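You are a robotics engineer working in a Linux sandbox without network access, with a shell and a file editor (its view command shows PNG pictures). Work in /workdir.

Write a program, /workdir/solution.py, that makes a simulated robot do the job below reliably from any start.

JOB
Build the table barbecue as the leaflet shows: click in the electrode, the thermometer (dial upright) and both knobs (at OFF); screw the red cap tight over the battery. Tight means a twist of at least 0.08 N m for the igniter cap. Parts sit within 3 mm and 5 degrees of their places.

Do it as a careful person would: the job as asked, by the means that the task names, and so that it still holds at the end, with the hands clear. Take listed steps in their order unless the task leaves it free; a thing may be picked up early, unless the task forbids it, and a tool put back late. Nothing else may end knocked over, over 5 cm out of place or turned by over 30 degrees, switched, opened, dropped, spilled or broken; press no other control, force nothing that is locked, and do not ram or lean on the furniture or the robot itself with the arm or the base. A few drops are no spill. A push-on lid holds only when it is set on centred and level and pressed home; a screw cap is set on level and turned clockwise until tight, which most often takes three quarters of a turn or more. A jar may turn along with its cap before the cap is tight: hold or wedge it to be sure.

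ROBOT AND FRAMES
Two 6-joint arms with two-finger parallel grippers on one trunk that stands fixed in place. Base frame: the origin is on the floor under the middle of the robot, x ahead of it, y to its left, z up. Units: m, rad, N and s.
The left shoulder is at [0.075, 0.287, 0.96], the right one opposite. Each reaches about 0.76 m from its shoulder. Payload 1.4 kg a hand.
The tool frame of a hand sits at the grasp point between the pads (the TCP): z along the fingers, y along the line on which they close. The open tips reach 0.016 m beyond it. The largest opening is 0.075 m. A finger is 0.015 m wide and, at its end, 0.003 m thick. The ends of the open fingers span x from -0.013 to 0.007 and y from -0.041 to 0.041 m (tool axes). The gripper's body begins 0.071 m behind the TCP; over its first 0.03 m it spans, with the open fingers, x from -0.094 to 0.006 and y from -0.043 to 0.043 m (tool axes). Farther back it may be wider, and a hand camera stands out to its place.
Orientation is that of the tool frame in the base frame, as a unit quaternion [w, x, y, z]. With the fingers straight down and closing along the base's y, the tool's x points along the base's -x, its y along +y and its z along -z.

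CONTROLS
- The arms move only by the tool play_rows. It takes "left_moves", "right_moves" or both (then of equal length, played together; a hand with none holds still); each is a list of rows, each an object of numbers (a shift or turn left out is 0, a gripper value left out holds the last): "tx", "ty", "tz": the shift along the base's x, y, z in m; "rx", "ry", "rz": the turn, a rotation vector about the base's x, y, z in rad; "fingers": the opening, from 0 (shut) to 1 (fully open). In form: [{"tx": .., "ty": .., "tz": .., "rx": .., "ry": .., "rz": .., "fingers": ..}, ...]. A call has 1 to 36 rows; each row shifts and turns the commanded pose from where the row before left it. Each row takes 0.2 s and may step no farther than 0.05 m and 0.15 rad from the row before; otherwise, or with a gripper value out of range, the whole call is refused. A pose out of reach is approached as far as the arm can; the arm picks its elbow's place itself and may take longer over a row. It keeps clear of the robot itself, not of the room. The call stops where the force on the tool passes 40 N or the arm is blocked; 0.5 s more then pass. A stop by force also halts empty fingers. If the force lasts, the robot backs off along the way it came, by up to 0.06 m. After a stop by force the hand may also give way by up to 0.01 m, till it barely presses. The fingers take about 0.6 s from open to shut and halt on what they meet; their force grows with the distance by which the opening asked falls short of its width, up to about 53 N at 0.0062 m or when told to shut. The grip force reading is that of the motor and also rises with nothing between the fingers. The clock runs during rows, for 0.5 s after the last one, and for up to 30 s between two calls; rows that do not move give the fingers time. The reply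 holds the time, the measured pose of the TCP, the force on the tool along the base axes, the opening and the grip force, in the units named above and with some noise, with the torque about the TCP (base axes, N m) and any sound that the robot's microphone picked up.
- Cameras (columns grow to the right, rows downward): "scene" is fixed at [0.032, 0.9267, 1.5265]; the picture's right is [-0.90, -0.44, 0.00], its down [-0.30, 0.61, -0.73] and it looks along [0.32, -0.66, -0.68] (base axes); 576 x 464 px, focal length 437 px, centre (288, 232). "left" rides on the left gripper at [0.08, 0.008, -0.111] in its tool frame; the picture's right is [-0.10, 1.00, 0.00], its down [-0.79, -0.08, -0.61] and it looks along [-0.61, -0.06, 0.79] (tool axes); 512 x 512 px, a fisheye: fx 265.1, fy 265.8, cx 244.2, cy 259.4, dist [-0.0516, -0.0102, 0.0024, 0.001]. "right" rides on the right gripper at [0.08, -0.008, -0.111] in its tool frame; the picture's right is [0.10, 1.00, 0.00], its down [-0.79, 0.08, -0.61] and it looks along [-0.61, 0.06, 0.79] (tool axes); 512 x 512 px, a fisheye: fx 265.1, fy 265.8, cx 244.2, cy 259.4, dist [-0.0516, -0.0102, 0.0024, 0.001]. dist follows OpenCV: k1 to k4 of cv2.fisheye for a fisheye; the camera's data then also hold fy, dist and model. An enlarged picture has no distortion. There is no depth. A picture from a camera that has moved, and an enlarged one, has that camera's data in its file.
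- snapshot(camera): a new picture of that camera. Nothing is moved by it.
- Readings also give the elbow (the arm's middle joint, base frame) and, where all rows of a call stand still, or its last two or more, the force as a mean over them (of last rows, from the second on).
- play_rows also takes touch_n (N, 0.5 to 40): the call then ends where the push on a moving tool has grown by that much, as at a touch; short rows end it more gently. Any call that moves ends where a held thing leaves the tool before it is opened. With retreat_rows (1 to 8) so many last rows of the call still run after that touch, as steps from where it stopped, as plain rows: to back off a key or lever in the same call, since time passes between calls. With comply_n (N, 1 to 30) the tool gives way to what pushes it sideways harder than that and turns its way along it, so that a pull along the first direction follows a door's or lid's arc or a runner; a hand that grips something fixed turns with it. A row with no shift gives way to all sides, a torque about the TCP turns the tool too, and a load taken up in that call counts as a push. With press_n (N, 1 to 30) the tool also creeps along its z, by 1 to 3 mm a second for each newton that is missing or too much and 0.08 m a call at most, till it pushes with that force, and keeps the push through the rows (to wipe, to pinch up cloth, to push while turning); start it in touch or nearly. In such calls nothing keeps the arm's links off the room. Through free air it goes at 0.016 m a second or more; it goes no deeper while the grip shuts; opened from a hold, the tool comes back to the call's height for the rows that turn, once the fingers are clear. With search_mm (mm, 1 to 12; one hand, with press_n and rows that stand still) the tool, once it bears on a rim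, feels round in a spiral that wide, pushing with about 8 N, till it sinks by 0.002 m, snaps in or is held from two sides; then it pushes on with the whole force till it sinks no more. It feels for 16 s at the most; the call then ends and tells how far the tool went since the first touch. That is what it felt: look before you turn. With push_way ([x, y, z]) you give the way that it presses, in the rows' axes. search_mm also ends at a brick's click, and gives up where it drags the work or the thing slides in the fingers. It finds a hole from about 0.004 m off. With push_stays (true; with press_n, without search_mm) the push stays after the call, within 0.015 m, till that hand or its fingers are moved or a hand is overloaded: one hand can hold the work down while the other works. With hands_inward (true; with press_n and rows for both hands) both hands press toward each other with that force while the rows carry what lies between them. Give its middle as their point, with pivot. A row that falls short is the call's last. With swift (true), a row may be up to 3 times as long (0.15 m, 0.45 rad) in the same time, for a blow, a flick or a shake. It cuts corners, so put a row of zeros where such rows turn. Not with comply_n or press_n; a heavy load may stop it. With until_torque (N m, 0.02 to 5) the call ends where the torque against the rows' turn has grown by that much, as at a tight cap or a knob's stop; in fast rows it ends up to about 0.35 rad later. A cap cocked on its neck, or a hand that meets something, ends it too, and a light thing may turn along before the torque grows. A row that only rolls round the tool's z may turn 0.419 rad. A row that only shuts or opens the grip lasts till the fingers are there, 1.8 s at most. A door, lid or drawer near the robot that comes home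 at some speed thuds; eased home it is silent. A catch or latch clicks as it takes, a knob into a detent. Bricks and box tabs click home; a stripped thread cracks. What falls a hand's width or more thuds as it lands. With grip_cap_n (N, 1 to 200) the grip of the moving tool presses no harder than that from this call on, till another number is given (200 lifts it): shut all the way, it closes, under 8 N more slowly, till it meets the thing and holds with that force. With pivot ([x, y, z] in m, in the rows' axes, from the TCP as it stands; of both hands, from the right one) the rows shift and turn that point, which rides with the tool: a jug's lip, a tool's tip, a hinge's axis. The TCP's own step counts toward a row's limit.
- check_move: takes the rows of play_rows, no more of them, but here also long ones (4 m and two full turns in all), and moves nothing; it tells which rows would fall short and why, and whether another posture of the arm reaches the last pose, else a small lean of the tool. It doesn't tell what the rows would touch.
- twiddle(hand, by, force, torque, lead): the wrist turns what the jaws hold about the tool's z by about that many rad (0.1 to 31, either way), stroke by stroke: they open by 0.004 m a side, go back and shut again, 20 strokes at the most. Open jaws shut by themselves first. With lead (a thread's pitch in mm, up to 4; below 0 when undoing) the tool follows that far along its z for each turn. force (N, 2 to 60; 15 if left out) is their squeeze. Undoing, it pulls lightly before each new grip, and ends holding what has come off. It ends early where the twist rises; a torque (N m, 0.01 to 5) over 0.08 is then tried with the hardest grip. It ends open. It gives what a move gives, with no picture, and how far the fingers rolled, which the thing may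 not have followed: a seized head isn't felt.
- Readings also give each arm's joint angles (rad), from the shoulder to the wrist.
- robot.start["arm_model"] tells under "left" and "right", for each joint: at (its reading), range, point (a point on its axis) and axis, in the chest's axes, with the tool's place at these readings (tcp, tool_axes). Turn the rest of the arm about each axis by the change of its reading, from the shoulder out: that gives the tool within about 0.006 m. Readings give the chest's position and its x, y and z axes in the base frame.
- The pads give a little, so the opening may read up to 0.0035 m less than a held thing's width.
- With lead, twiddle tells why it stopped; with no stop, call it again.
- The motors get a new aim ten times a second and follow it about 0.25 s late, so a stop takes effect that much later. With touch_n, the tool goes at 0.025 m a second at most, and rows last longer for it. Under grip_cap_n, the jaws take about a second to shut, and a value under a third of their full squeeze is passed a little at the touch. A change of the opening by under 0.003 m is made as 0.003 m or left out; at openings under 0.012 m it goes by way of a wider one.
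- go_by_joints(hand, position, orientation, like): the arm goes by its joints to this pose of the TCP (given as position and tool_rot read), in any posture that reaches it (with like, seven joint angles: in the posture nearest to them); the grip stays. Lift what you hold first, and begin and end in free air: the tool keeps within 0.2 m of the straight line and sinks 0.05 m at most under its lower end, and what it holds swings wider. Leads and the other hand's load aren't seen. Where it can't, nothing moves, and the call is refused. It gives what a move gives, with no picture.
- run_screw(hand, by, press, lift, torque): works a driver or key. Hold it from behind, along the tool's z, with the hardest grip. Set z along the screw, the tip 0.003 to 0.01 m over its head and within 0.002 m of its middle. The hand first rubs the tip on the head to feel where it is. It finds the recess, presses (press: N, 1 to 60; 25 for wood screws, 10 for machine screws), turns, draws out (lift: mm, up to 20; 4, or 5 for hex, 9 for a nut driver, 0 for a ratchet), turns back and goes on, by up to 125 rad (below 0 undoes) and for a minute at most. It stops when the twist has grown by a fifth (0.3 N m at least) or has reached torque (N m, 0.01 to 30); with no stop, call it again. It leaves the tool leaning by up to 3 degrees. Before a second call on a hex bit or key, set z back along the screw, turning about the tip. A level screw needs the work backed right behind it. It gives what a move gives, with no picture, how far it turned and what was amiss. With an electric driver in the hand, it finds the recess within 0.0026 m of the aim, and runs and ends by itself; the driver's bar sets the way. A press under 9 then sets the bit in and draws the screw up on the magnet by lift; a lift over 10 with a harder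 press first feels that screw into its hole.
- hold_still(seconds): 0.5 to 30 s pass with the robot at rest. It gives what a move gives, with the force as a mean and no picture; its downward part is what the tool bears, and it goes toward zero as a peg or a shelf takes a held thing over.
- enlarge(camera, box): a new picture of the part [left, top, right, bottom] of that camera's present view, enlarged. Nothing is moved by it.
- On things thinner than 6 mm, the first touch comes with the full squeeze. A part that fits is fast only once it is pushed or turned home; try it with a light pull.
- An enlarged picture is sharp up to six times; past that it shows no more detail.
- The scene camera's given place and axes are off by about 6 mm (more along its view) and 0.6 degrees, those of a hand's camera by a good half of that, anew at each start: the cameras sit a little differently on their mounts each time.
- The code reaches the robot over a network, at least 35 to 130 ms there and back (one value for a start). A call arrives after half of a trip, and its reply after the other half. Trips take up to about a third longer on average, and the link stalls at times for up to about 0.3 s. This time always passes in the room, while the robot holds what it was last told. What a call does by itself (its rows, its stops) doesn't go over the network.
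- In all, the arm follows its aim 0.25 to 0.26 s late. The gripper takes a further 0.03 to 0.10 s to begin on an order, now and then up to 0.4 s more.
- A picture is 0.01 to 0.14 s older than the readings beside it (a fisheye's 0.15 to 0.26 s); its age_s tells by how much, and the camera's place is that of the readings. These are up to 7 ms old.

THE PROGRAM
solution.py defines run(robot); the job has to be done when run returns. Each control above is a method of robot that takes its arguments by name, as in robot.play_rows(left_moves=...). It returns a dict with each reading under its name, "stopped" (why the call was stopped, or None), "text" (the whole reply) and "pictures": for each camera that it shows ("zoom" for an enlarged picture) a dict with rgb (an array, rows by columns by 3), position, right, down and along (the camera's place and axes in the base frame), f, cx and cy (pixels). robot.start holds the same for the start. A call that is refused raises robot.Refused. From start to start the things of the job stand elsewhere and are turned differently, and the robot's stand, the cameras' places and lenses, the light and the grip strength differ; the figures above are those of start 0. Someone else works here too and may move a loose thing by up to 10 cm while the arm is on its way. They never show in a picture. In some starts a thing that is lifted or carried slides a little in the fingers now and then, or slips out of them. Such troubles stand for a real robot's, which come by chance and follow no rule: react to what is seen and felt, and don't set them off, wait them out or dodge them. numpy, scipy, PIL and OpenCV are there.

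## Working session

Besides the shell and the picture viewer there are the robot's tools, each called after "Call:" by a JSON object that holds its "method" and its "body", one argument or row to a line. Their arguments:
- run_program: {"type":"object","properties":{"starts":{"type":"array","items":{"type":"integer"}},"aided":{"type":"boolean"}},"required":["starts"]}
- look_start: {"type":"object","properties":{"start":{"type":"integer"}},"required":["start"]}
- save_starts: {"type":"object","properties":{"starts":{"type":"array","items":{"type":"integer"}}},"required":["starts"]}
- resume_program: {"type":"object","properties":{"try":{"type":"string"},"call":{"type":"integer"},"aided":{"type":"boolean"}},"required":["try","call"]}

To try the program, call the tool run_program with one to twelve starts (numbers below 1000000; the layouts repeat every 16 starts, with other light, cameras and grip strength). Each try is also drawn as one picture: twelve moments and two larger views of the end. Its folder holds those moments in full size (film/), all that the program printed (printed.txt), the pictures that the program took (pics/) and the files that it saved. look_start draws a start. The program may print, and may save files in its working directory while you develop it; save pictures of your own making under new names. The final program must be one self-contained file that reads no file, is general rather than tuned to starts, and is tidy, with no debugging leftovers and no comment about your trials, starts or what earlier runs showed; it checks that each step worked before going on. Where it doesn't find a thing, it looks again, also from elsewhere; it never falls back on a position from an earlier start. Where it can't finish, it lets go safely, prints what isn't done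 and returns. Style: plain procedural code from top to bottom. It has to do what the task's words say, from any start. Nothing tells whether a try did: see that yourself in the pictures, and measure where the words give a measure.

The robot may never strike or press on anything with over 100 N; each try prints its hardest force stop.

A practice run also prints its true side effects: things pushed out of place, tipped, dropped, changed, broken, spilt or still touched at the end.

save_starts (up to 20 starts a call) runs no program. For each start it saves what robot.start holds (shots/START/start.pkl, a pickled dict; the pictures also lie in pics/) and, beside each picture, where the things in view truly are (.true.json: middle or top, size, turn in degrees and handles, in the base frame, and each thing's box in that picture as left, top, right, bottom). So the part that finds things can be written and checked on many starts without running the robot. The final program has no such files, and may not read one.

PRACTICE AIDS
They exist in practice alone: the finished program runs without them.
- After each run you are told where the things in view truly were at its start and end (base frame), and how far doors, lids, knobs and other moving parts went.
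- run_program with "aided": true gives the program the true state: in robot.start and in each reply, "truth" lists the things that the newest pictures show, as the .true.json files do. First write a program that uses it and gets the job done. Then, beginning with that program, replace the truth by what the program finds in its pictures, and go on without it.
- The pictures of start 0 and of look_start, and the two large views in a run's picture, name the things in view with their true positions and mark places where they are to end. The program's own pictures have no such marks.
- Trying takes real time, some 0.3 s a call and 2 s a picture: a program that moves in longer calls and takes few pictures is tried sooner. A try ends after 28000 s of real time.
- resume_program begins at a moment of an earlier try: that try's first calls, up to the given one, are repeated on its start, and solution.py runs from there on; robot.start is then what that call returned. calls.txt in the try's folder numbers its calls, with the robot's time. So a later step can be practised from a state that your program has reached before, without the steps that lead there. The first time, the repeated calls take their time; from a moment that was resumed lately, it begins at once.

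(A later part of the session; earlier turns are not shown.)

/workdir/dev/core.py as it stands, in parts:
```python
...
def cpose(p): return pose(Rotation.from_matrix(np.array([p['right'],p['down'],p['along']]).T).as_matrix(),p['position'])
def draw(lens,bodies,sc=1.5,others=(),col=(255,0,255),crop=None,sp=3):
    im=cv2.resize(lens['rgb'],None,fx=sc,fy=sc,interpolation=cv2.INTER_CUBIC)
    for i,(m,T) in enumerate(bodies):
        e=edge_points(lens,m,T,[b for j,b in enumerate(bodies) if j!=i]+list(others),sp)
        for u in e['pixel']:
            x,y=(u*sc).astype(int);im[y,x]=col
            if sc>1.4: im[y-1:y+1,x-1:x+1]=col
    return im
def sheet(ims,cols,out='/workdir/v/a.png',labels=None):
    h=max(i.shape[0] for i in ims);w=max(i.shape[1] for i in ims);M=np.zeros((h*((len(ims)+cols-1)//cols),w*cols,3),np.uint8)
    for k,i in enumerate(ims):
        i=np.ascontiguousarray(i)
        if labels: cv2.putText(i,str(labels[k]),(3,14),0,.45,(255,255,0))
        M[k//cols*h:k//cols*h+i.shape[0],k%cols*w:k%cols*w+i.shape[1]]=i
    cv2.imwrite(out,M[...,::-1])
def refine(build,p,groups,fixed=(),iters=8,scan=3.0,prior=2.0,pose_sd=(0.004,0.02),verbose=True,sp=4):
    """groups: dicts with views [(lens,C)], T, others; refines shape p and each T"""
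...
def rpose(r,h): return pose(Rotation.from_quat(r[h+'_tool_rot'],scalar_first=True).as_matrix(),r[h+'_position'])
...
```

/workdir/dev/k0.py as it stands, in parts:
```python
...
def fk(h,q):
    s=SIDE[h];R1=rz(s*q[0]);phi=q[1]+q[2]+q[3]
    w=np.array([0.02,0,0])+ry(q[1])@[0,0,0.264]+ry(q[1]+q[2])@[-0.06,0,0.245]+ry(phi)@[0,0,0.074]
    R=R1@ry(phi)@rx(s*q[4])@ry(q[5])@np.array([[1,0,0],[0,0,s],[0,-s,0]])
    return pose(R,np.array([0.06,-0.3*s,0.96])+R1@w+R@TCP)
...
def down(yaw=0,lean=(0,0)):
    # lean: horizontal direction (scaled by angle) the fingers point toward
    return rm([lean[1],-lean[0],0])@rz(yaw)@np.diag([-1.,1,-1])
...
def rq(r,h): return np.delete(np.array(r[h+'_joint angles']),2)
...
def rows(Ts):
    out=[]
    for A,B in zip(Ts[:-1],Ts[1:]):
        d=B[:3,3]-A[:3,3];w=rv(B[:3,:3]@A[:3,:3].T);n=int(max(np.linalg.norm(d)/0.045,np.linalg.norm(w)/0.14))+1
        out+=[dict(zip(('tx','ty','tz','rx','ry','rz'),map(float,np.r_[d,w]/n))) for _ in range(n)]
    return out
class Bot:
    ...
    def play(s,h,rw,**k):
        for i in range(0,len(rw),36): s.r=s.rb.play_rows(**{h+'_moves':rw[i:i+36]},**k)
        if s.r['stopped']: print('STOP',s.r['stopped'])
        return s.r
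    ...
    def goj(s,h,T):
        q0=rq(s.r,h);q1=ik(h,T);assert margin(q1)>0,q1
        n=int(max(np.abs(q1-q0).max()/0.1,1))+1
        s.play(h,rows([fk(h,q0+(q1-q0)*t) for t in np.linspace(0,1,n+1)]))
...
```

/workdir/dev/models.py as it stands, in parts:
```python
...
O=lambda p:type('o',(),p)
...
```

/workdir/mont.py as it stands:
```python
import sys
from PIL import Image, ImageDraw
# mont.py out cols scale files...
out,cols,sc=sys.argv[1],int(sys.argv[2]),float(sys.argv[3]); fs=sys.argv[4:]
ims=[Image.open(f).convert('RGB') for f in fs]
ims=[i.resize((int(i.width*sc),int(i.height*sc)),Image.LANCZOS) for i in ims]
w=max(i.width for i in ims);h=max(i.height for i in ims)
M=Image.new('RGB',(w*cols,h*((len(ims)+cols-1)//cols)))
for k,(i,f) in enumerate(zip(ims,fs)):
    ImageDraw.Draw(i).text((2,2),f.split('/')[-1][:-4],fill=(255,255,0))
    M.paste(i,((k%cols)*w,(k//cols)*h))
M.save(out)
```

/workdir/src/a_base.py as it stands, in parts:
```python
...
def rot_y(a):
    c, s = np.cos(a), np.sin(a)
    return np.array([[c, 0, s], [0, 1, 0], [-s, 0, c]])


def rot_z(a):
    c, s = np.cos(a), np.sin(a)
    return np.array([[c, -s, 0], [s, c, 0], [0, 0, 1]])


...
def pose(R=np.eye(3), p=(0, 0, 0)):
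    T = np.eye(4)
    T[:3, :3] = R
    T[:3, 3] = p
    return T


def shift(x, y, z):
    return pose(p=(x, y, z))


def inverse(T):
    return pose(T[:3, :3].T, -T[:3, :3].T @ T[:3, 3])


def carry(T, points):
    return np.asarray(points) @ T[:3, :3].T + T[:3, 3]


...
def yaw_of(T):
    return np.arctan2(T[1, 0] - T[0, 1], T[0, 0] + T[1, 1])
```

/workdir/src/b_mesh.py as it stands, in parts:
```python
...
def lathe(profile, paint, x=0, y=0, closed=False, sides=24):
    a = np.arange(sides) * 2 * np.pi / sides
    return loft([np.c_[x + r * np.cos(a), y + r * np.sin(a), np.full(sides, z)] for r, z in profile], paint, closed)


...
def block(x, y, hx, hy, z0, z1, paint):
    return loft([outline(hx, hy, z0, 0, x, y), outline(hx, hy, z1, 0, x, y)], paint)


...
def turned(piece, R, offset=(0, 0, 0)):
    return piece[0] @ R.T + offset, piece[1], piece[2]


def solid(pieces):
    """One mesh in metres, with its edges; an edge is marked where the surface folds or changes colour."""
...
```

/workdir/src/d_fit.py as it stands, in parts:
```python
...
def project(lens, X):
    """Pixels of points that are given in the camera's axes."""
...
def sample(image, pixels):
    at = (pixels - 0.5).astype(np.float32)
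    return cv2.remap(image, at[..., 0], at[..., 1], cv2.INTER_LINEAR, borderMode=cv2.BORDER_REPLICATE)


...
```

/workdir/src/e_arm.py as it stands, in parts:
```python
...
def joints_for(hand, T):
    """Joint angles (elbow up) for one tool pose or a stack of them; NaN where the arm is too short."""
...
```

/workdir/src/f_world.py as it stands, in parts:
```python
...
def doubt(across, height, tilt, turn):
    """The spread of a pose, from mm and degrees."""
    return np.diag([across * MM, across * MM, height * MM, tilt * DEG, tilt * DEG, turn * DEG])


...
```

View /workdir/v/a.png

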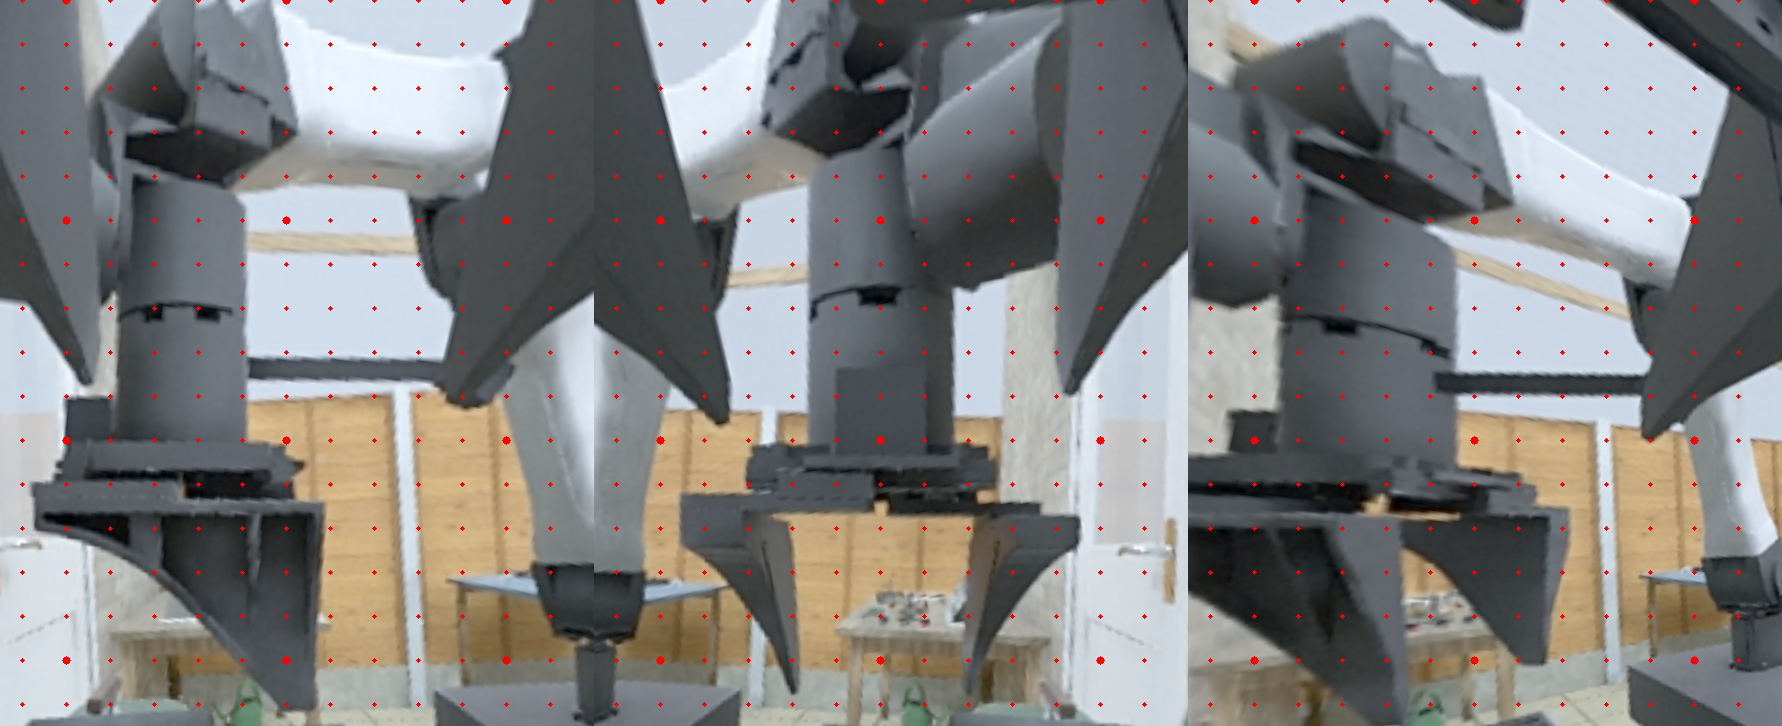

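```bash
cd /workdir && python - <<'E'
import json,glob
for s in range(16):
    T={}
    for f in glob.glob(f'shots/{s}/pics/*.true.json'):
        for t in json.load(open(f))['things']: T[t['name']]=t
    known=('firebox','cup','tube','tent','grate','battery','hood','electrode','knob','cap','thermometer')
    print(s,T['barbecue firebox']['centre'][:2],T['barbecue firebox']['yaw'],[(n,t['centre'],t['size'],t['yaw'],t['tilt']) for n,t in T.items() if n.split()[-1] not in known], [T[k][x] for k in ('hood thermometer','spark electrode') if k in T for x in ('centre','tilt')])
E
python mont.py v/a.png 4 0.75 $(for s in 1 2 3 4 5 6 8 9 10 11 13 14; do echo shots/$s/pics/*scene.png; done)
```

```text
0 [0.48, 0.206] -94.0 [] [[0.361, -0.165, 0.76], 90, [0.283, -0.042, 0.746], 90]
1 [0.518, 0.252] -90.0 [] [[0.439, 0.018, 0.758], 180, [0.49, 0.082, 0.746], 90]
2 [0.506, 0.25] -89.0 [] [[0.433, -0.032, 0.758], 180, [0.472, 0.079, 0.746], 90]
3 [0.529, 0.202] -89.0 [] [[0.428, -0.147, 0.763], 6, [0.498, 0.028, 0.746], 90]
4 [0.51, 0.221] 3.0 [] [[0.46, -0.148, 0.764], 0, [0.388, -0.037, 0.746], 90]
5 [0.493, 0.094] -88.0 [] [[0.399, -0.237, 0.764], 0, [0.442, -0.155, 0.746], 90]
6 [0.407, 0.254] -93.0 [] [[0.304, -0.203, 0.752], 52, [0.298, -0.041, 0.755], 0]
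7 [0.445, 0.206] -89.0 [] [[0.324, -0.199, 0.758], 0, [0.385, -0.082, 0.746], 90]
8 [0.533, 0.201] -89.0 [] [[0.48, -0.239, 0.763], 5, [0.47, -0.047, 0.755], 0]
9 [0.429, 0.211] -93.0 [] [[0.366, -0.116, 0.764], 0, [0.252, -0.129, 0.746], 90]
10 [0.479, 0.214] -87.0 [] [[0.404, -0.178, 0.764], 0, [0.417, -0.002, 0.746], 90]
11 [0.451, 0.2] -95.0 [] [[0.387, -0.27, 0.758], 0, [0.346, -0.084, 0.746], 90]
12 [0.416, 0.261] -95.0 [] [[0.338, -0.217, 0.758], 0, [0.353, -0.019, 0.746], 90]
13 [0.49, 0.167] -90.0 [] [[0.356, -0.236, 0.752], 52, [0.43, -0.123, 0.746], 90]
14 [0.479, 0.257] -178.0 [] [[0.411, -0.129, 0.764], 0, [0.455, 0.023, 0.746], 90]
15 [0.478, 0.209] -90.0 [] [[0.348, -0.157, 0.758], 0, [0.3, -0.053, 0.746], 90]
```

View /workdir/v/a.png

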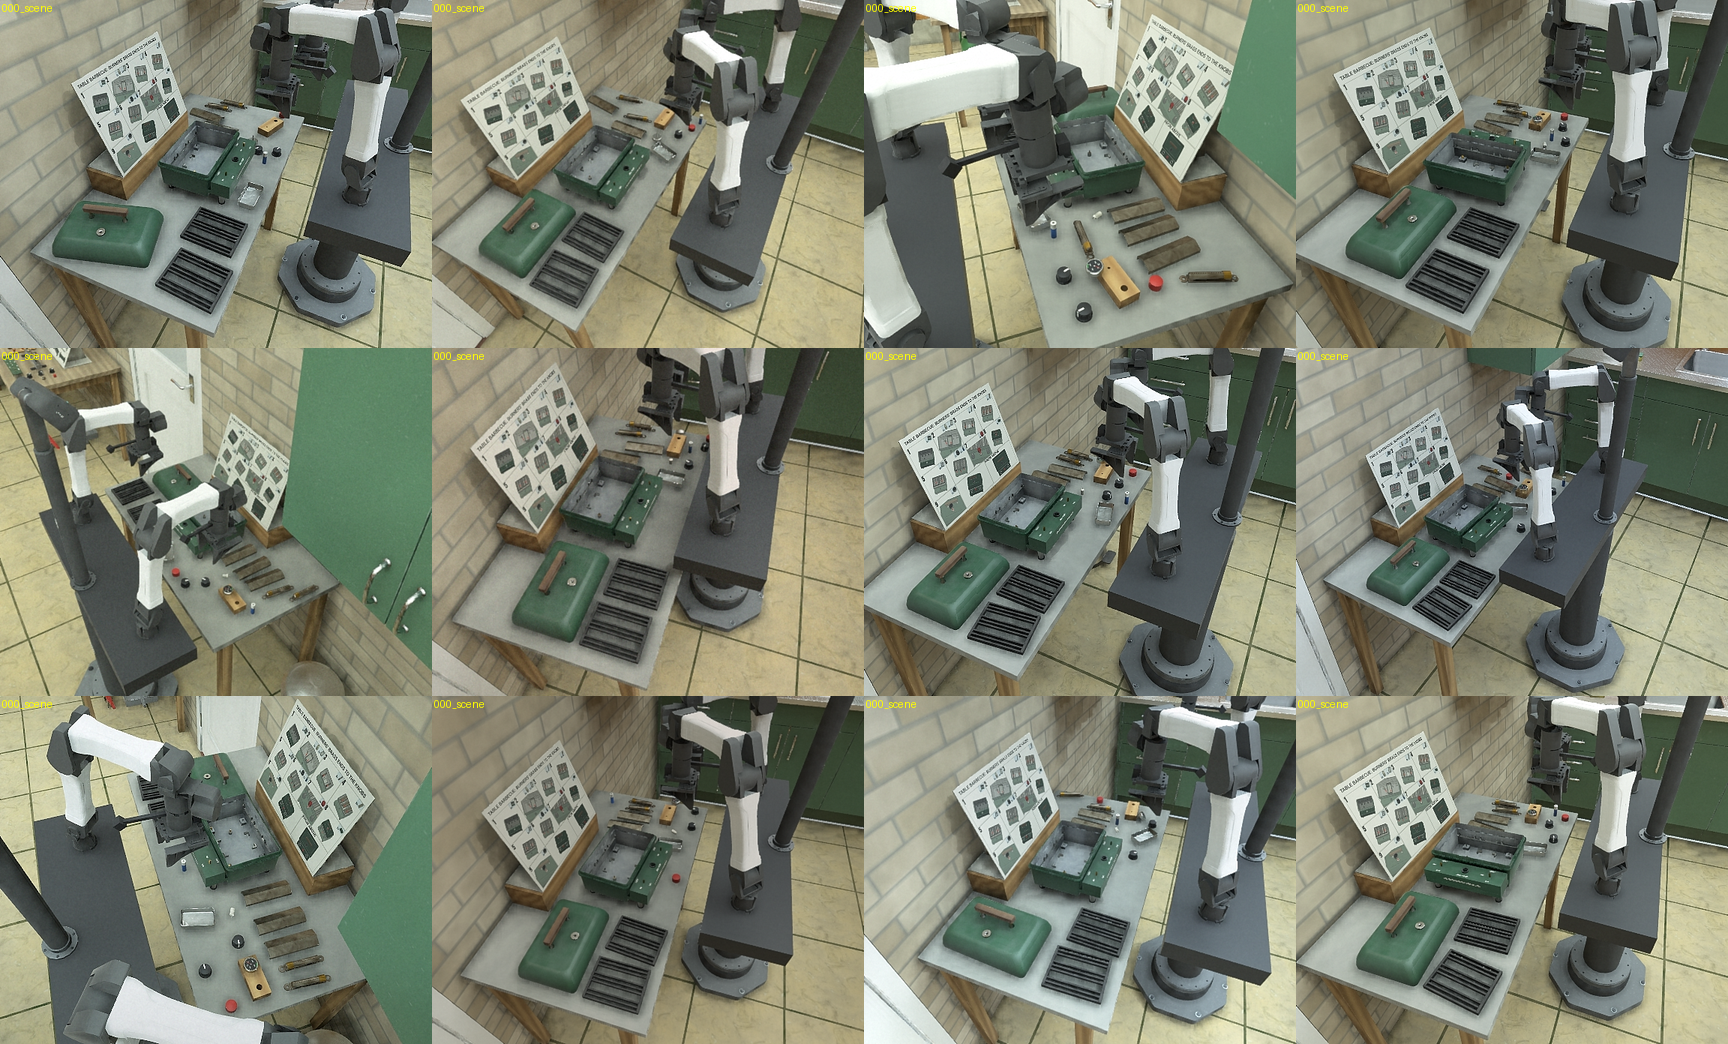

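```bash
cd /workdir && cat >> dev/models.py <<'E'
ST=dict(hx=70,hy=165,h=80,ly=210,lh=320,lx=-55,lean=.35)
def stand(p):
    g=O(p);return solid([block(0,0,g.hx,g.hy,0,g.h,'beech'),turned(block(0,0,1.5,g.ly,0,g.lh,'white'),rot_y(g.lean),(g.lx,0,g.h))])
BL=dict(hx=22,hy=45,h=25,y0=-22,y1=22,r0=4,r1=7)
def holder(p):
    g=O(p);return solid([block(0,0,g.hx,g.hy,0,g.h,'beech'),lathe([(g.r0,g.h),(g.r0,g.h+.1)],'black',0,g.y0,sides=12),lathe([(g.r1,g.h),(g.r1,g.h+.1)],'black',0,g.y1,sides=12)])
E
cat > dev/t10.py <<'E'
exec(open('/workdir/dev/core.py').read());exec(open('/workdir/dev/models.py').read())
L=pickle.load(open('runs/007_start7/log.pkl','rb'));CP,W=pickle.load(open('dev/cp7.pkl','rb'))
ims=[]
for s,(x,y) in ((1,(.518,.252)),(10,(.479,.214))):
    lens=pickle.load(open(f'shots/{s}/start.pkl','rb'))['pictures']['scene'];C=cpose(lens)
    ims.append(draw(lens,[(stand(ST),inverse(C)@shift(x+.26,y,.74))],1.2))
for i,z in ((14,.82),(12,.765)):
    s=1.2 if i==14 else 3;x0,y0=(.5,-.05) if i==14 else (.3,-.32)
    g=np.stack(np.meshgrid(np.arange(560)/s/1000+x0,-np.arange(560)/s/1000+y0+.56/s),-1);P=np.dstack([g,np.full(g.shape[:2],z)])
    im=sample(L[i]['pic']['rgb'],project(L[i]['pic'],carry(inverse(CP[i]),P)))
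    for x in np.arange(0,1,.02):
        for y in np.arange(-1,1,.02): cv2.circle(im,(int((x-x0)*s*1000),int((y0+.56/s-y)*s*1000)),3 if abs(x*10-round(x*10))+abs(y*10-round(y*10))<1e-3 else 1,(255,0,0),-1)
    ims.append(im)
sheet(ims,2)
E
python dev/t10.py
```

```text
(no output)
```

View /workdir/v/a.png

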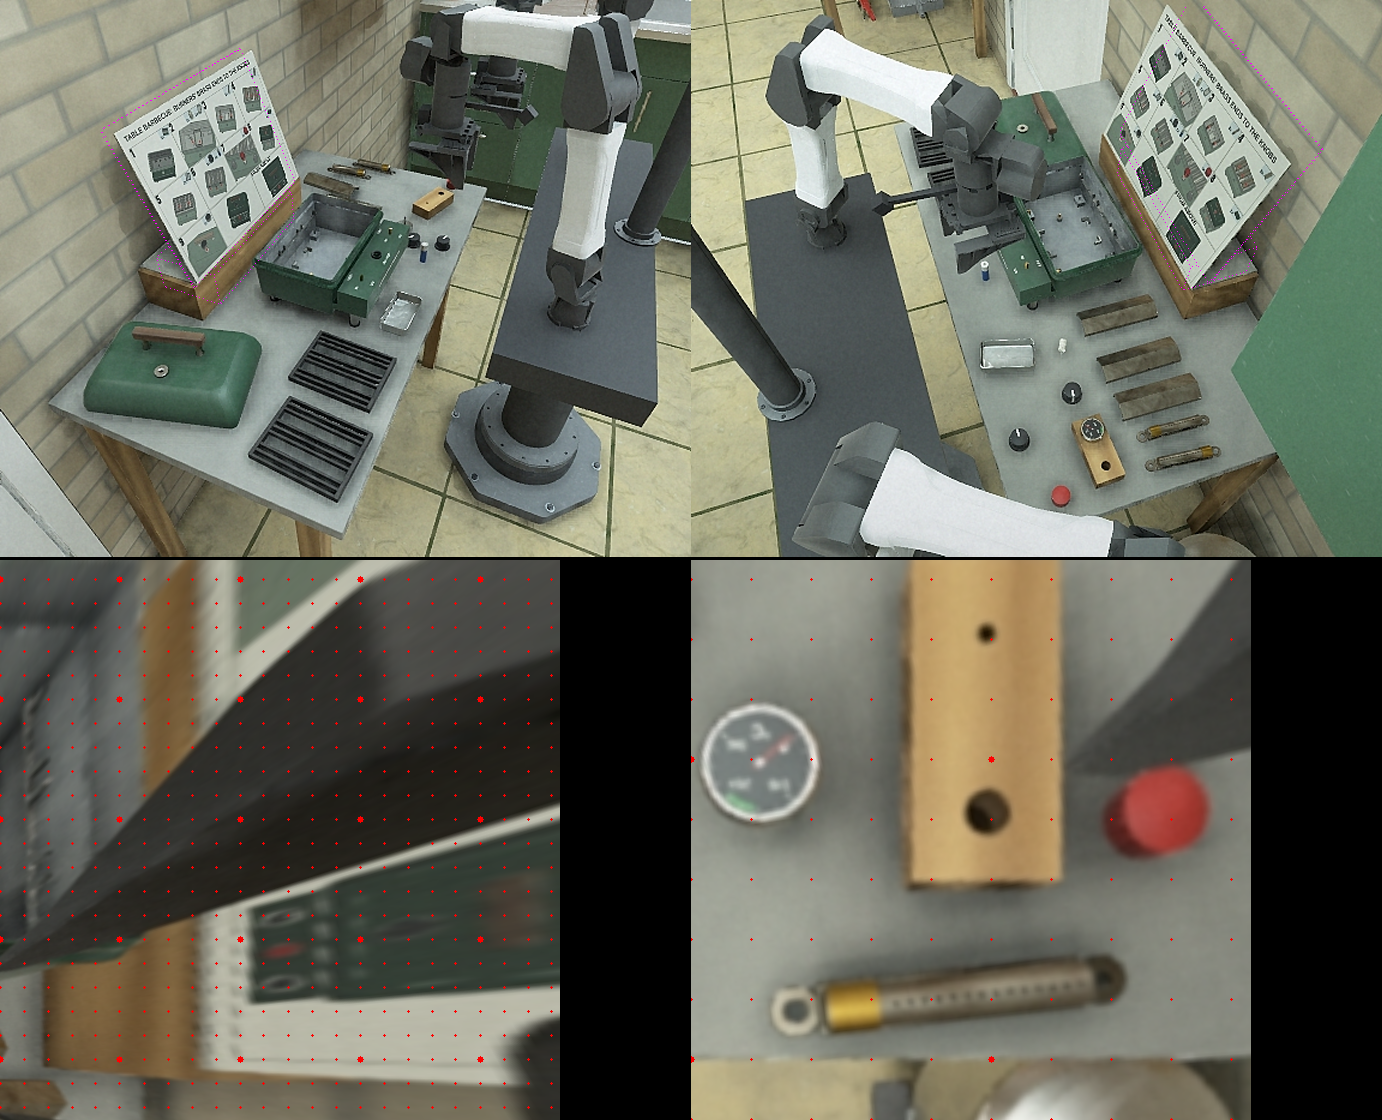

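```bash
cd /workdir && cat > dev/t10.py <<'E'
exec(open('/workdir/dev/core.py').read());exec(open('/workdir/dev/models.py').read())
L=pickle.load(open('runs/007_start7/log.pkl','rb'));CP,W=pickle.load(open('dev/cp7.pkl','rb'))
ST=dict(hx=58,hy=205,h=80,ly=205,lh=290,lx=-52,lean=35)
def stand(p):
    g=O(p);return solid([block(0,0,g.hx,g.hy,0,g.h,'beech'),turned(block(0,0,1.5,g.ly,0,g.lh,'white'),rot_y(g.lean/100),(g.lx,0,g.h))])
G=[];F=[]
for s in range(16):
    lens=pickle.load(open(f'shots/{s}/start.pkl','rb'))['pictures']['scene'];C=cpose(lens)
    t=[t for t in json.load(open(glob.glob(f'shots/{s}/pics/*scene.true.json')[0]))['things'] if 'firebox' in t['name']]
    if not t: continue
    x,y,_=t[0]['centre'];F.append((s,x,y))
    r=max((fit([(lens,C)],stand(ST),shift(x+.26+dx,y+dy,.74),doubt(12,5,.5,2),rounds=5) for dx in (-.02,.02) for dy in (-.03,0,.03)),key=lambda r:r['score'])
    G.append(dict(views=[(lens,C)],T=r['T'],W=np.diag([1e3,1e3,1e4,1e4,1e4,1e3])))
p=refine(stand,ST,G,iters=12,scan=8,prior=10,verbose=False)
for g,f in zip(G,F): print(f,(g['T'][:3,3]-[f[1],f[2],.74]).round(3),round(yaw_of(g['T'])/DEG,1),round(g['score'],2))
ims=[draw(g['views'][0][0],[(stand(p),inverse(g['views'][0][1])@g['T'])],1) for g in G[1:4]]
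BL=dict(hx=25,hy=55,h=26,y0=-30,y1=30,r0=3,r1=7.5);G=[]
for i in (6,8,10,12,22,30,32,46,48,54):
    r=fit([(L[i]['pic'],CP[i])],holder(BL),pose(rot_z(np.pi),(.398,-.187,.74)),doubt(3,1,.3,1.5),rounds=5)
    if r['count']>100: G.append(dict(views=[(L[i]['pic'],CP[i])],T=r['T'],W=np.diag([1e4,1e4,1e6,1e6,1e6,1e3])))
p=refine(holder,BL,G,iters=10,verbose=False,fixed=('hy',));print([round(g['score'],2) for g in G],np.mean([g['T'][:3,3] for g in G],0))
ims+=[draw(g['views'][0][0],[(holder(p),inverse(g['views'][0][1])@g['T'])],1) for g in G[1:4]]
sheet(ims,3)
E
python dev/t10.py
```

```text
dict(hx=54.94,hy=202.25,h=101.15,ly=201.96,lh=288.52,lx=-63.95,lean=32.08)
(0, 0.48, 0.206) [0.232 0.028 0.005] -0.5 0.71
(1, 0.518, 0.252) [ 0.257  0.013 -0.006] 0.6 0.67
(2, 0.506, 0.25) [0.28  0.02  0.003] 0.3 0.71
(3, 0.529, 0.202) [ 0.243 -0.015 -0.011] 0.1 0.63
(4, 0.51, 0.221) [ 0.261 -0.03  -0.015] -0.0 0.65
(5, 0.493, 0.094) [ 0.22   0.003 -0.011] 1.0 0.47
(6, 0.407, 0.254) [ 0.209  0.008 -0.022] 0.7 0.62
(7, 0.445, 0.206) [ 0.287 -0.02  -0.009] 0.3 0.68
(8, 0.533, 0.201) [ 0.25   0.013 -0.009] 1.0 0.65
(9, 0.429, 0.211) [ 0.218  0.02  -0.006] -1.1 0.7
(10, 0.479, 0.214) [ 0.222 -0.018 -0.007] -0.0 0.65
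(11, 0.451, 0.2) [0.241 0.036 0.008] -0.4 0.8
(12, 0.416, 0.261) [ 0.252  0.002 -0.016] 0.5 0.67
(13, 0.49, 0.167) [ 0.248 -0.026 -0.024] 0.5 0.65
(14, 0.479, 0.257) [ 0.233  0.024 -0.   ] -0.8 0.69
(15, 0.478, 0.209) [ 0.24  -0.018  0.001] 0.3 0.65

dict(hx=25.11,hy=55,h=26.22,y0=-27.84,y1=31.7,r0=1.29,r1=6.2)
[np.float64(0.74), np.float64(0.69), np.float64(0.76), np.float64(0.73), np.float64(0.86), np.float64(0.7), np.float64(0.83), np.float64(0.85), np.float64(0.78), np.float64(0.6)] [ 0.3982 -0.1844  0.7374]
```

View /workdir/v/a.png

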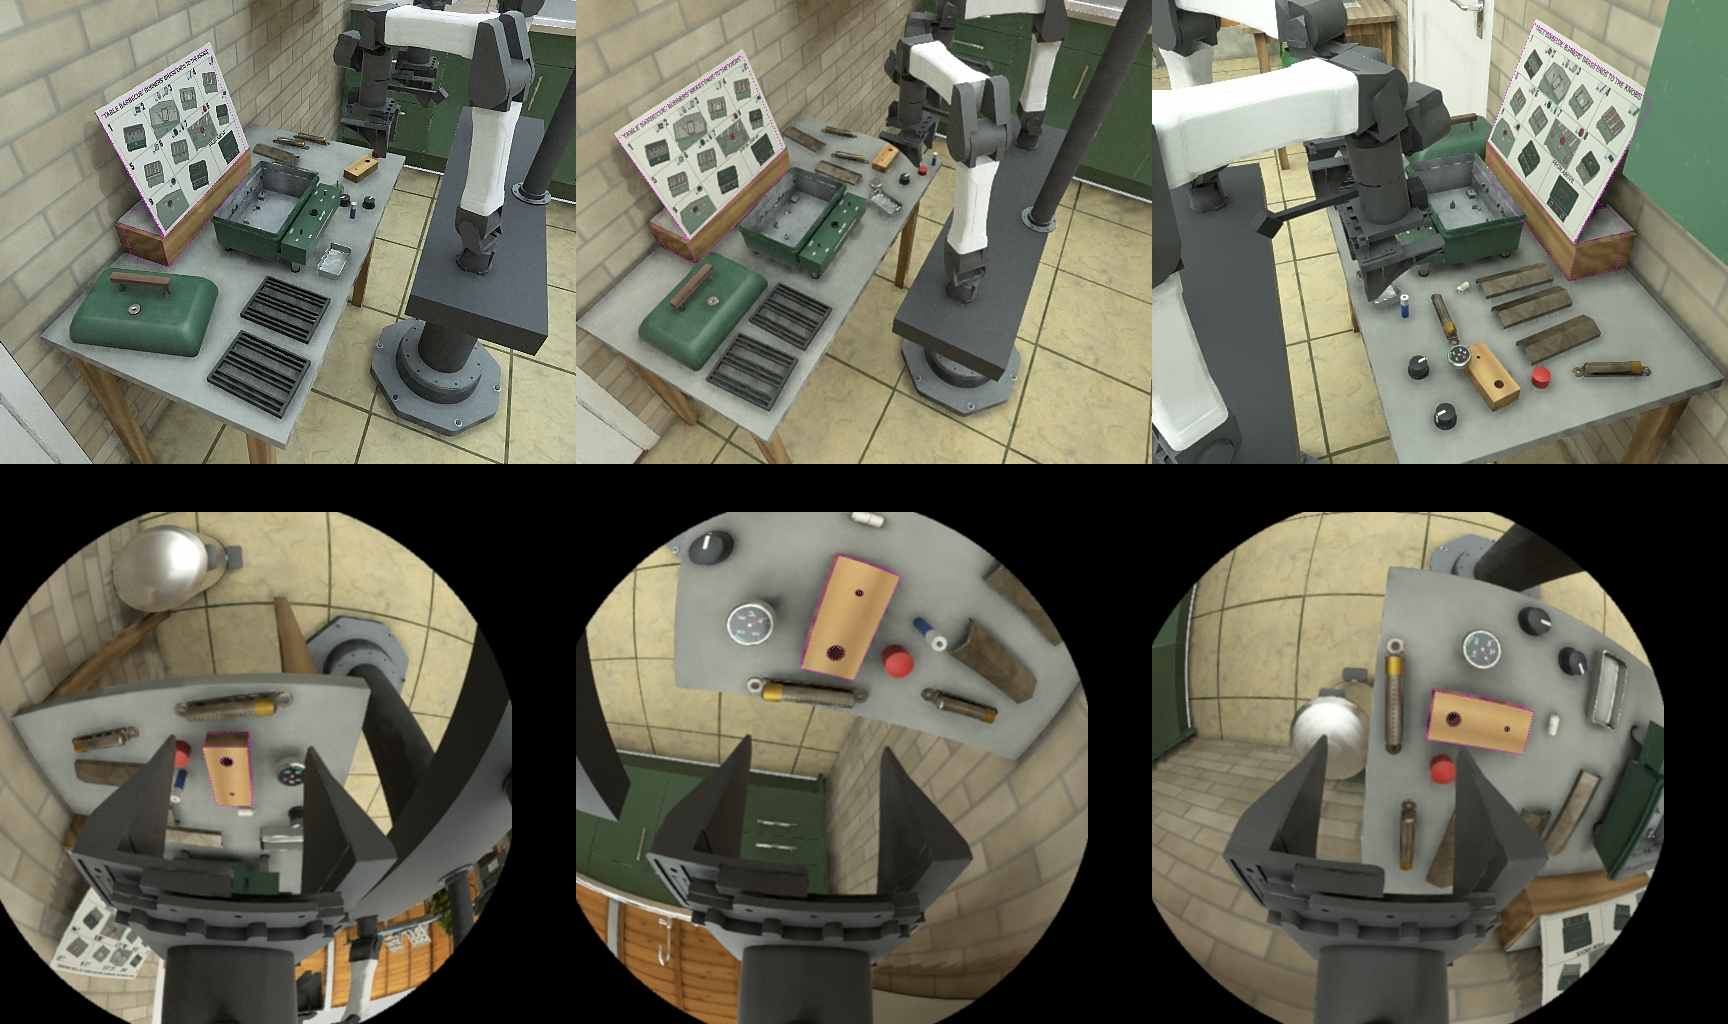

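```bash
cd /workdir
cat > solution.py <<'E'
import sys; sys.path.insert(0,'/workdir/dev')
from k0 import *
def run(robot):
    b=Bot(robot);h='left';out=[]
    b.goj(h,pose(down(0,(0.15,0)),[0.43,0.25,0.92]))
    r=b.play(h,[{}]*3);print(r.keys(),r.get('pictures',{}).keys())
    q0=rq(r,h);qc=q0.copy();unit=np.radians([.1,.1,.1,.2,.2,.2])
    def to(qs,still=1):
        nonlocal qc
        rw=rows([fk(h,q) for q in [qc]+list(qs)]);qc=qs[-1]
        r=b.play(h,rw+[{}]*still);out.append((qc-q0,rq(r,h)-q0,r['left_force'],r['time_s']))
    for k in list(range(1,11))+list(range(9,-11,-1))+list(range(-9,5)): to([q0+unit*k])
    rng=np.random.default_rng(0)
    for k in range(12):
        t=q0+unit*rng.uniform(-3,3,6)
        to([t+unit*a for a in (8,-6,4.5,-3.3,2.3,-1.5,0.8,0)])
    for k in range(12):
        t=q0+unit*rng.uniform(-3,3,6)
        to([t-unit*10,t-unit*10,t-unit*5,t-unit*2,t])
    pickle.dump(out,open('out.pkl','wb'))
E
```

```text
(no output)
```

Call:
{"method": "run_program", "body": {
  "starts": [7,23]
}}

```text
start 7: the program ran to its end; ended at 97 s after 70 calls; force stops 0; side effects: none; picture: runs/010_start7/film.png
truly, at the start (base frame, m): barbecue firebox middle [0.445, 0.206, 0.799], turned -89.0 degrees; foil grease cup middle [0.317, -0.004, 0.751], turned -88.0 degrees; burner tube middle [0.392, -0.276, 0.751], turned -84.0 degrees; burner tube middle [0.583, -0.235, 0.751], turned 96.0 degrees; flame tent middle [0.514, 0.015, 0.751], turned -95.0 degrees; flame tent middle [0.585, -0.057, 0.751], turned -90.0 degrees; flame tent middle [0.592, -0.162, 0.751], turned -95.0 degrees; half grate middle [0.353, 0.588, 0.747], turned -90.0 degrees; half grate middle [0.353, 0.433, 0.747], turned -90.0 degrees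; igniter battery middle [0.472, -0.165, 0.765], turned 23.0 degrees; barbecue hood middle [0.541, 0.505, 0.793], turned -90.0 degrees; spark electrode middle [0.385, -0.082, 0.746], turned -178.0 degrees; burner knob middle [0.303, -0.074, 0.752], turned -49.0 degrees; burner knob middle [0.272, -0.136, 0.752], turned -1.0 degrees; igniter cap middle [0.465, -0.211, 0.752], turned -9.0 degrees; hood thermometer middle [0.324, -0.199, 0.758], turned 179.0 degrees
truly, at the end (base frame, m): barbecue firebox middle [0.445, 0.206, 0.799], turned -89.0 degrees; foil grease cup middle [0.317, -0.004, 0.751], turned -88.0 degrees; burner tube middle [0.392, -0.276, 0.751], turned -84.0 degrees; burner tube middle [0.583, -0.235, 0.751], turned 96.0 degrees; flame tent middle [0.514, 0.015, 0.751], turned -95.0 degrees; flame tent middle [0.585, -0.057, 0.751], turned -90.0 degrees; flame tent middle [0.592, -0.162, 0.751], turned -95.0 degrees; half grate middle [0.353, 0.588, 0.747], turned -90.0 degrees; half grate middle [0.353, 0.433, 0.747], turned -90.0 degrees; igniter battery middle [0.472, -0.165, 0.765], turned 23.0 degrees; barbecue hood middle [0.541, 0.505, 0.793], turned -90.0 degrees; spark electrode middle [0.385, -0.082, 0.746], turned -178.0 degrees; burner knob middle [0.303, -0.074, 0.752], turned -49.0 degrees; burner knob middle [0.272, -0.136, 0.752], turned -1.0 degrees; igniter cap middle [0.465, -0.211, 0.752], turned -9.0 degrees; hood thermometer middle [0.324, -0.199, 0.758], turned 179.0 degrees
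dict_keys(['stopped', 'text', 'time_s', 'left_position', 'left_tool_rot', 'left_force', 'left_mean force', 'left_wrist_torque', 'left_finger_gap', 'left_gripper_force', 'left_joint angles', 'left_elbow', 'right_position', 'right_tool_rot', 'right_force', 'right_mean force', 'right_wrist_torque', 'right_finger_gap', 'right_gripper_force', 'right_joint angles', 'right_elbow', "left joints allow a turn about the tool's z of", 'chest position', 'chest axes', 'pictures']) dict_keys([])

start 23: the program ran to its end; ended at 96 s after 70 calls; force stops 0; side effects: none; picture: runs/010_start23/film.png
truly, at the start (base frame, m): barbecue firebox middle [0.445, 0.206, 0.799], turned -89.0 degrees; foil grease cup middle [0.317, -0.004, 0.751], turned -88.0 degrees; burner tube middle [0.392, -0.276, 0.751], turned -84.0 degrees; burner tube middle [0.583, -0.235, 0.751], turned 96.0 degrees; flame tent middle [0.514, 0.015, 0.751], turned -95.0 degrees; flame tent middle [0.585, -0.057, 0.751], turned -90.0 degrees; flame tent middle [0.592, -0.162, 0.751], turned -95.0 degrees; half grate middle [0.353, 0.588, 0.747], turned -90.0 degrees; half grate middle [0.353, 0.433, 0.747], turned -90.0 degrees; igniter battery middle [0.472, -0.165, 0.765], turned 23.0 degrees; barbecue hood middle [0.541, 0.505, 0.793], turned -90.0 degrees; spark electrode middle [0.385, -0.082, 0.746], turned -178.0 degrees; burner knob middle [0.303, -0.074, 0.752], turned -49.0 degrees; burner knob middle [0.272, -0.136, 0.752], turned -1.0 degrees; igniter cap middle [0.465, -0.211, 0.752], turned -9.0 degrees; hood thermometer middle [0.324, -0.199, 0.758], turned 179.0 degrees
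truly, at the end (base frame, m): barbecue firebox middle [0.445, 0.206, 0.799], turned -89.0 degrees; foil grease cup middle [0.317, -0.004, 0.751], turned -88.0 degrees; burner tube middle [0.392, -0.276, 0.751], turned -84.0 degrees; burner tube middle [0.583, -0.235, 0.751], turned 96.0 degrees; flame tent middle [0.514, 0.015, 0.751], turned -95.0 degrees; flame tent middle [0.585, -0.057, 0.751], turned -90.0 degrees; flame tent middle [0.592, -0.162, 0.751], turned -95.0 degrees; half grate middle [0.353, 0.588, 0.747], turned -90.0 degrees; half grate middle [0.353, 0.433, 0.747], turned -90.0 degrees; igniter battery middle [0.472, -0.165, 0.765], turned 23.0 degrees; barbecue hood middle [0.541, 0.505, 0.793], turned -90.0 degrees; spark electrode middle [0.385, -0.082, 0.746], turned -178.0 degrees; burner knob middle [0.303, -0.074, 0.752], turned -49.0 degrees; burner knob middle [0.272, -0.136, 0.752], turned -1.0 degrees; igniter cap middle [0.465, -0.211, 0.752], turned -9.0 degrees; hood thermometer middle [0.324, -0.199, 0.758], turned 179.0 degrees
dict_keys(['stopped', 'text', 'time_s', 'left_position', 'left_tool_rot', 'left_force', 'left_mean force', 'left_wrist_torque', 'left_finger_gap', 'left_gripper_force', 'left_joint angles', 'left_elbow', 'right_position', 'right_tool_rot', 'right_force', 'right_mean force', 'right_wrist_torque', 'right_finger_gap', 'right_gripper_force', 'right_joint angles', 'right_elbow', "left joints allow a turn about the tool's z of", 'chest position', 'chest axes', 'pictures']) dict_keys([])
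```

```bash
cd /workdir && python - <<'E'
import pickle,numpy as np,cv2
np.set_printoptions(precision=2,suppress=True,linewidth=170)
im=np.full((620,1860,3),255,np.uint8)
for k,s in enumerate((7,23)):
    o=pickle.load(open(f'runs/010_start{s}/out.pkl','rb'));c=np.degrees([x[0] for x in o]);q=np.degrees([x[1] for x in o]);u=np.array([.1,.1,.1,.2,.2,.2])
    for j in range(6):
        P=lambda a,b:(int(j*310+155+a/u[j]*14),int(k*310+155-b/u[j]*14))
        cv2.line(im,P(-10*u[j],-10*u[j]),P(10*u[j],10*u[j]),(200,200,200))
        for i in range(len(c)):
            col=(0,0,0) if i<44 else (0,0,255) if i<56 else (255,0,0)
            cv2.circle(im,P(c[i,j],q[i,j]),2,col,-1)
            if 0<i<44: cv2.line(im,P(c[i-1,j],q[i-1,j]),P(c[i,j],q[i,j]),col)
    print('dither',(q-c)[44:56].mean(0),(q-c)[44:56].std(0));print('oneside',(q-c)[56:].mean(0),(q-c)[56:].std(0))
    print(np.array([x[2] for x in o])[[0,9,29,43,50,60]].ravel())
cv2.imwrite('v/a.png',im)
E
```

```text
dither [ 0.12  0.24 -0.23 -0.1   0.5  -0.4 ] [0.07 0.08 0.2  0.17 0.06 0.13]
oneside [ 0.09 -0.03 -0.14 -0.88  0.01 -0.99] [0.06 0.1  0.2  0.19 0.14 0.14]
[-1.4  0.6  0.4 -1.1  1.1  0.5 -0.1 -0.7 -1.5 -1.   0.2 -0.7 -3.1  0.6 -0.8 -1.2 -0.1 -0.3]
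dither [ 0.12  0.28  0.09 -0.44  0.14 -0.47] [0.04 0.12 0.19 0.15 0.08 0.12]
oneside [ 0.06 -0.1   0.3  -1.32 -0.36 -1.02] [0.12 0.1  0.16 0.13 0.18 0.15]
[ 0.8 -0.5  0.7  0.7 -0.1 -0.2  2.5 -1.4  0.1 -2.5  0.4 -1.5 -2.9 -0.3 -1.  -0.8  0.8  0.3]
```

View /workdir/v/a.png

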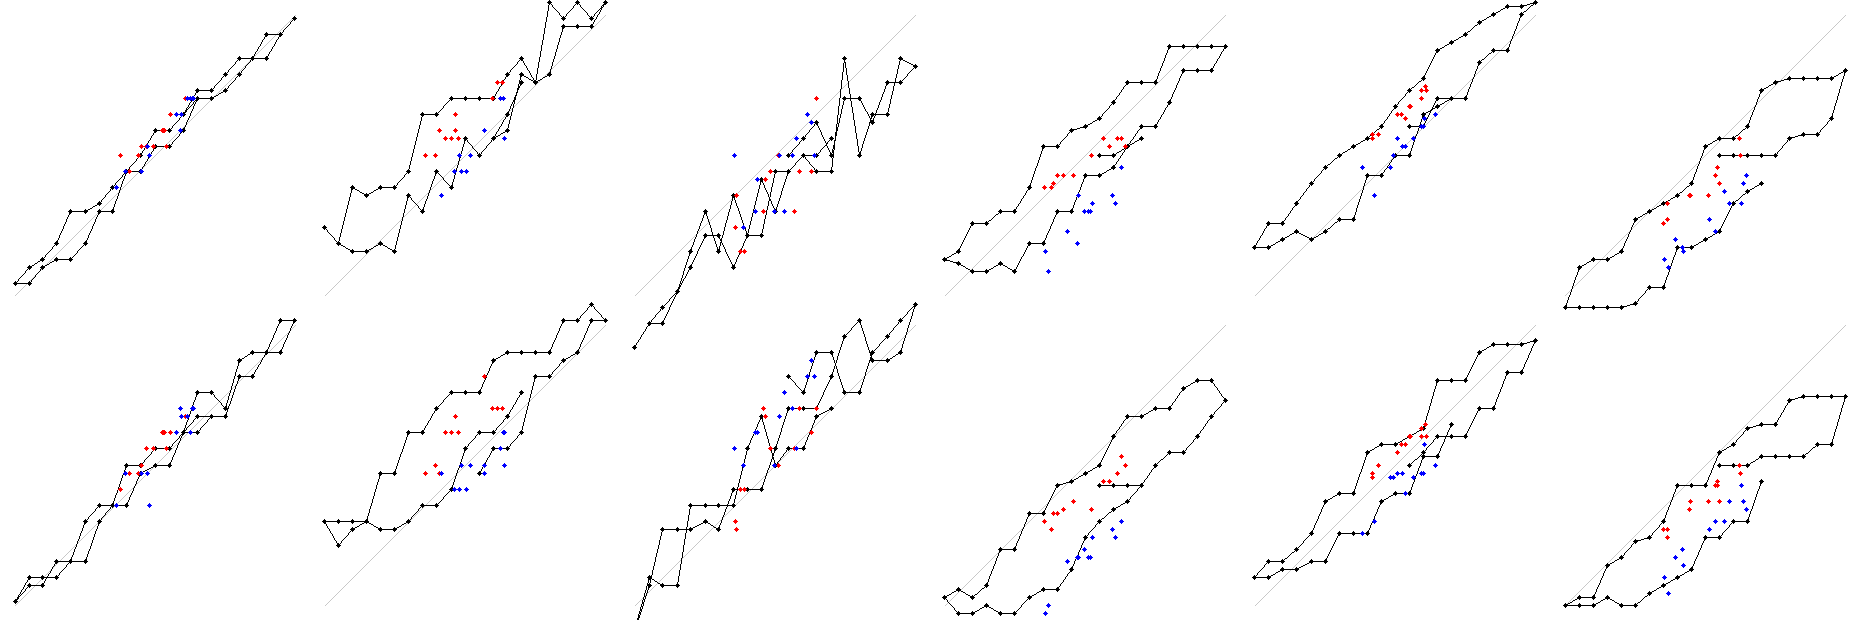

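```bash
cd /workdir && cat > dev/t11.py <<'E'
exec(open('/workdir/dev/core.py').read())
L=pickle.load(open('runs/007_start7/log.pkl','rb'))
for h in HANDS:
    d=np.array([joints_for(h,rpose(l['r'],h))-np.delete(l['r'][h+'_joint angles'],2) for l in L[::2]])/DEG
    print(h,d.mean(0),d.std(0))
print(np.array([np.r_[l['r']['left_position'],l['r']['left_joint angles']] for l in L[:24:2]]))
print(L[0]['r']['text'])
E
python dev/t11.py; head -20 runs/010_start7/calls.txt | cut -c1-250
```

```text
left [-0.0094 -0.0151  0.0105  0.0138 -0.0277 -0.045 ] [0.033  0.0432 0.0731 0.0696 0.0476 0.0498]
right [-0.0056 -0.0109  0.0052 -0.0186 -0.001   0.0096] [0.0426 0.0565 0.0578 0.0916 0.0592 0.0551]
[[0.2551 0.093  1.0134 0.714  0.194  0.     1.48   1.485  1.571  0.709 ]
 [0.2547 0.0937 1.0137 0.714  0.194  0.     1.482  1.487  1.573  0.709 ]
 [0.2546 0.0938 1.0137 0.714  0.194  0.     1.482  1.489  1.573  0.709 ]
 [0.2582 0.09   1.0129 0.714  0.194  0.     1.482  1.466  1.569  0.709 ]
 [0.2583 0.0899 1.013  0.714  0.194  0.     1.48   1.466  1.569  0.709 ]
 [0.2583 0.0898 1.0131 0.714  0.194  0.     1.48   1.466  1.569  0.709 ]
 [0.2583 0.0897 1.0131 0.714  0.194  0.     1.48   1.466  1.569  0.709 ]
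 [0.2583 0.0897 1.0131 0.714  0.194  0.     1.48   1.466  1.569  0.709 ]
 [0.2584 0.0896 1.0131 0.714  0.194  0.     1.48   1.466  1.569  0.709 ]
 [0.2584 0.0896 1.0131 0.714  0.194  0.     1.48   1.466  1.569  0.709 ]
 [0.2586 0.0923 1.013  0.714  0.194  0.     1.48   1.473  1.58   0.71  ]
 [0.2586 0.0902 1.0136 0.714  0.192  0.     1.48   1.466  1.569  0.712 ]]
time_s: 2.4
left_position: [0.2551, 0.093, 1.0134]
left_tool_rot: [-0.007, 0.003, 1.0, 0.005]
left_force: [-0.8, 1.9, -0.5]
left_wrist_torque: [-0.17, 0.04, 0.18]
left_finger_gap: 0.0749
left_gripper_force: 0.1
left_joint angles: [0.714, 0.194, 0.0, 1.48, 1.485, 1.571, 0.709]
left_elbow: [0.113, 0.2541, 1.2188]
right_position: [0.2924, -0.0588, 0.9287]
right_tool_rot: [0.083, -0.01, 0.996, -0.017]
right_force: [0.6, -0.3, 1.1]
right_wrist_torque: [0.01, 0.07, 0.01]
right_finger_gap: 0.0749
right_gripper_force: 0.0
right_joint angles: [0.784, 0.286, 0.0, 1.682, 1.079, 1.712, 0.757]
right_elbow: [0.1271, -0.233, 1.213]
right hand out of reach, approached as far as the arm can: row 1 (row 1: the arm would meet the other arm; short by 0.031 m and 0.052 rad)
right joints allow a turn about the tool's z of: [1.222, 0.0]
chest position: [0.0002, 0.0001, 0.9599]
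chest axes: [[1.0, 0.0, 0.0], [0.0, 1.0, 0.0], [0.0, 0.0, 1.0]]
1 2.0 s play_rows
2 3.2 s play_rows
3 4.2 s play_rows
4 5.1 s play_rows
5 6.1 s play_rows
6 7.1 s play_rows
7 8.2 s play_rows
8 9.2 s play_rows
9 10.1 s play_rows
10 11.1 s play_rows
11 12.1 s play_rows
12 13.1 s play_rows
13 14.1 s play_rows
14 15.1 s play_rows
15 16.0 s play_rows
16 17.0 s play_rows
17 18.0 s play_rows
18 19.0 s play_rows
19 20.0 s play_rows
20 20.9 s play_rows
```

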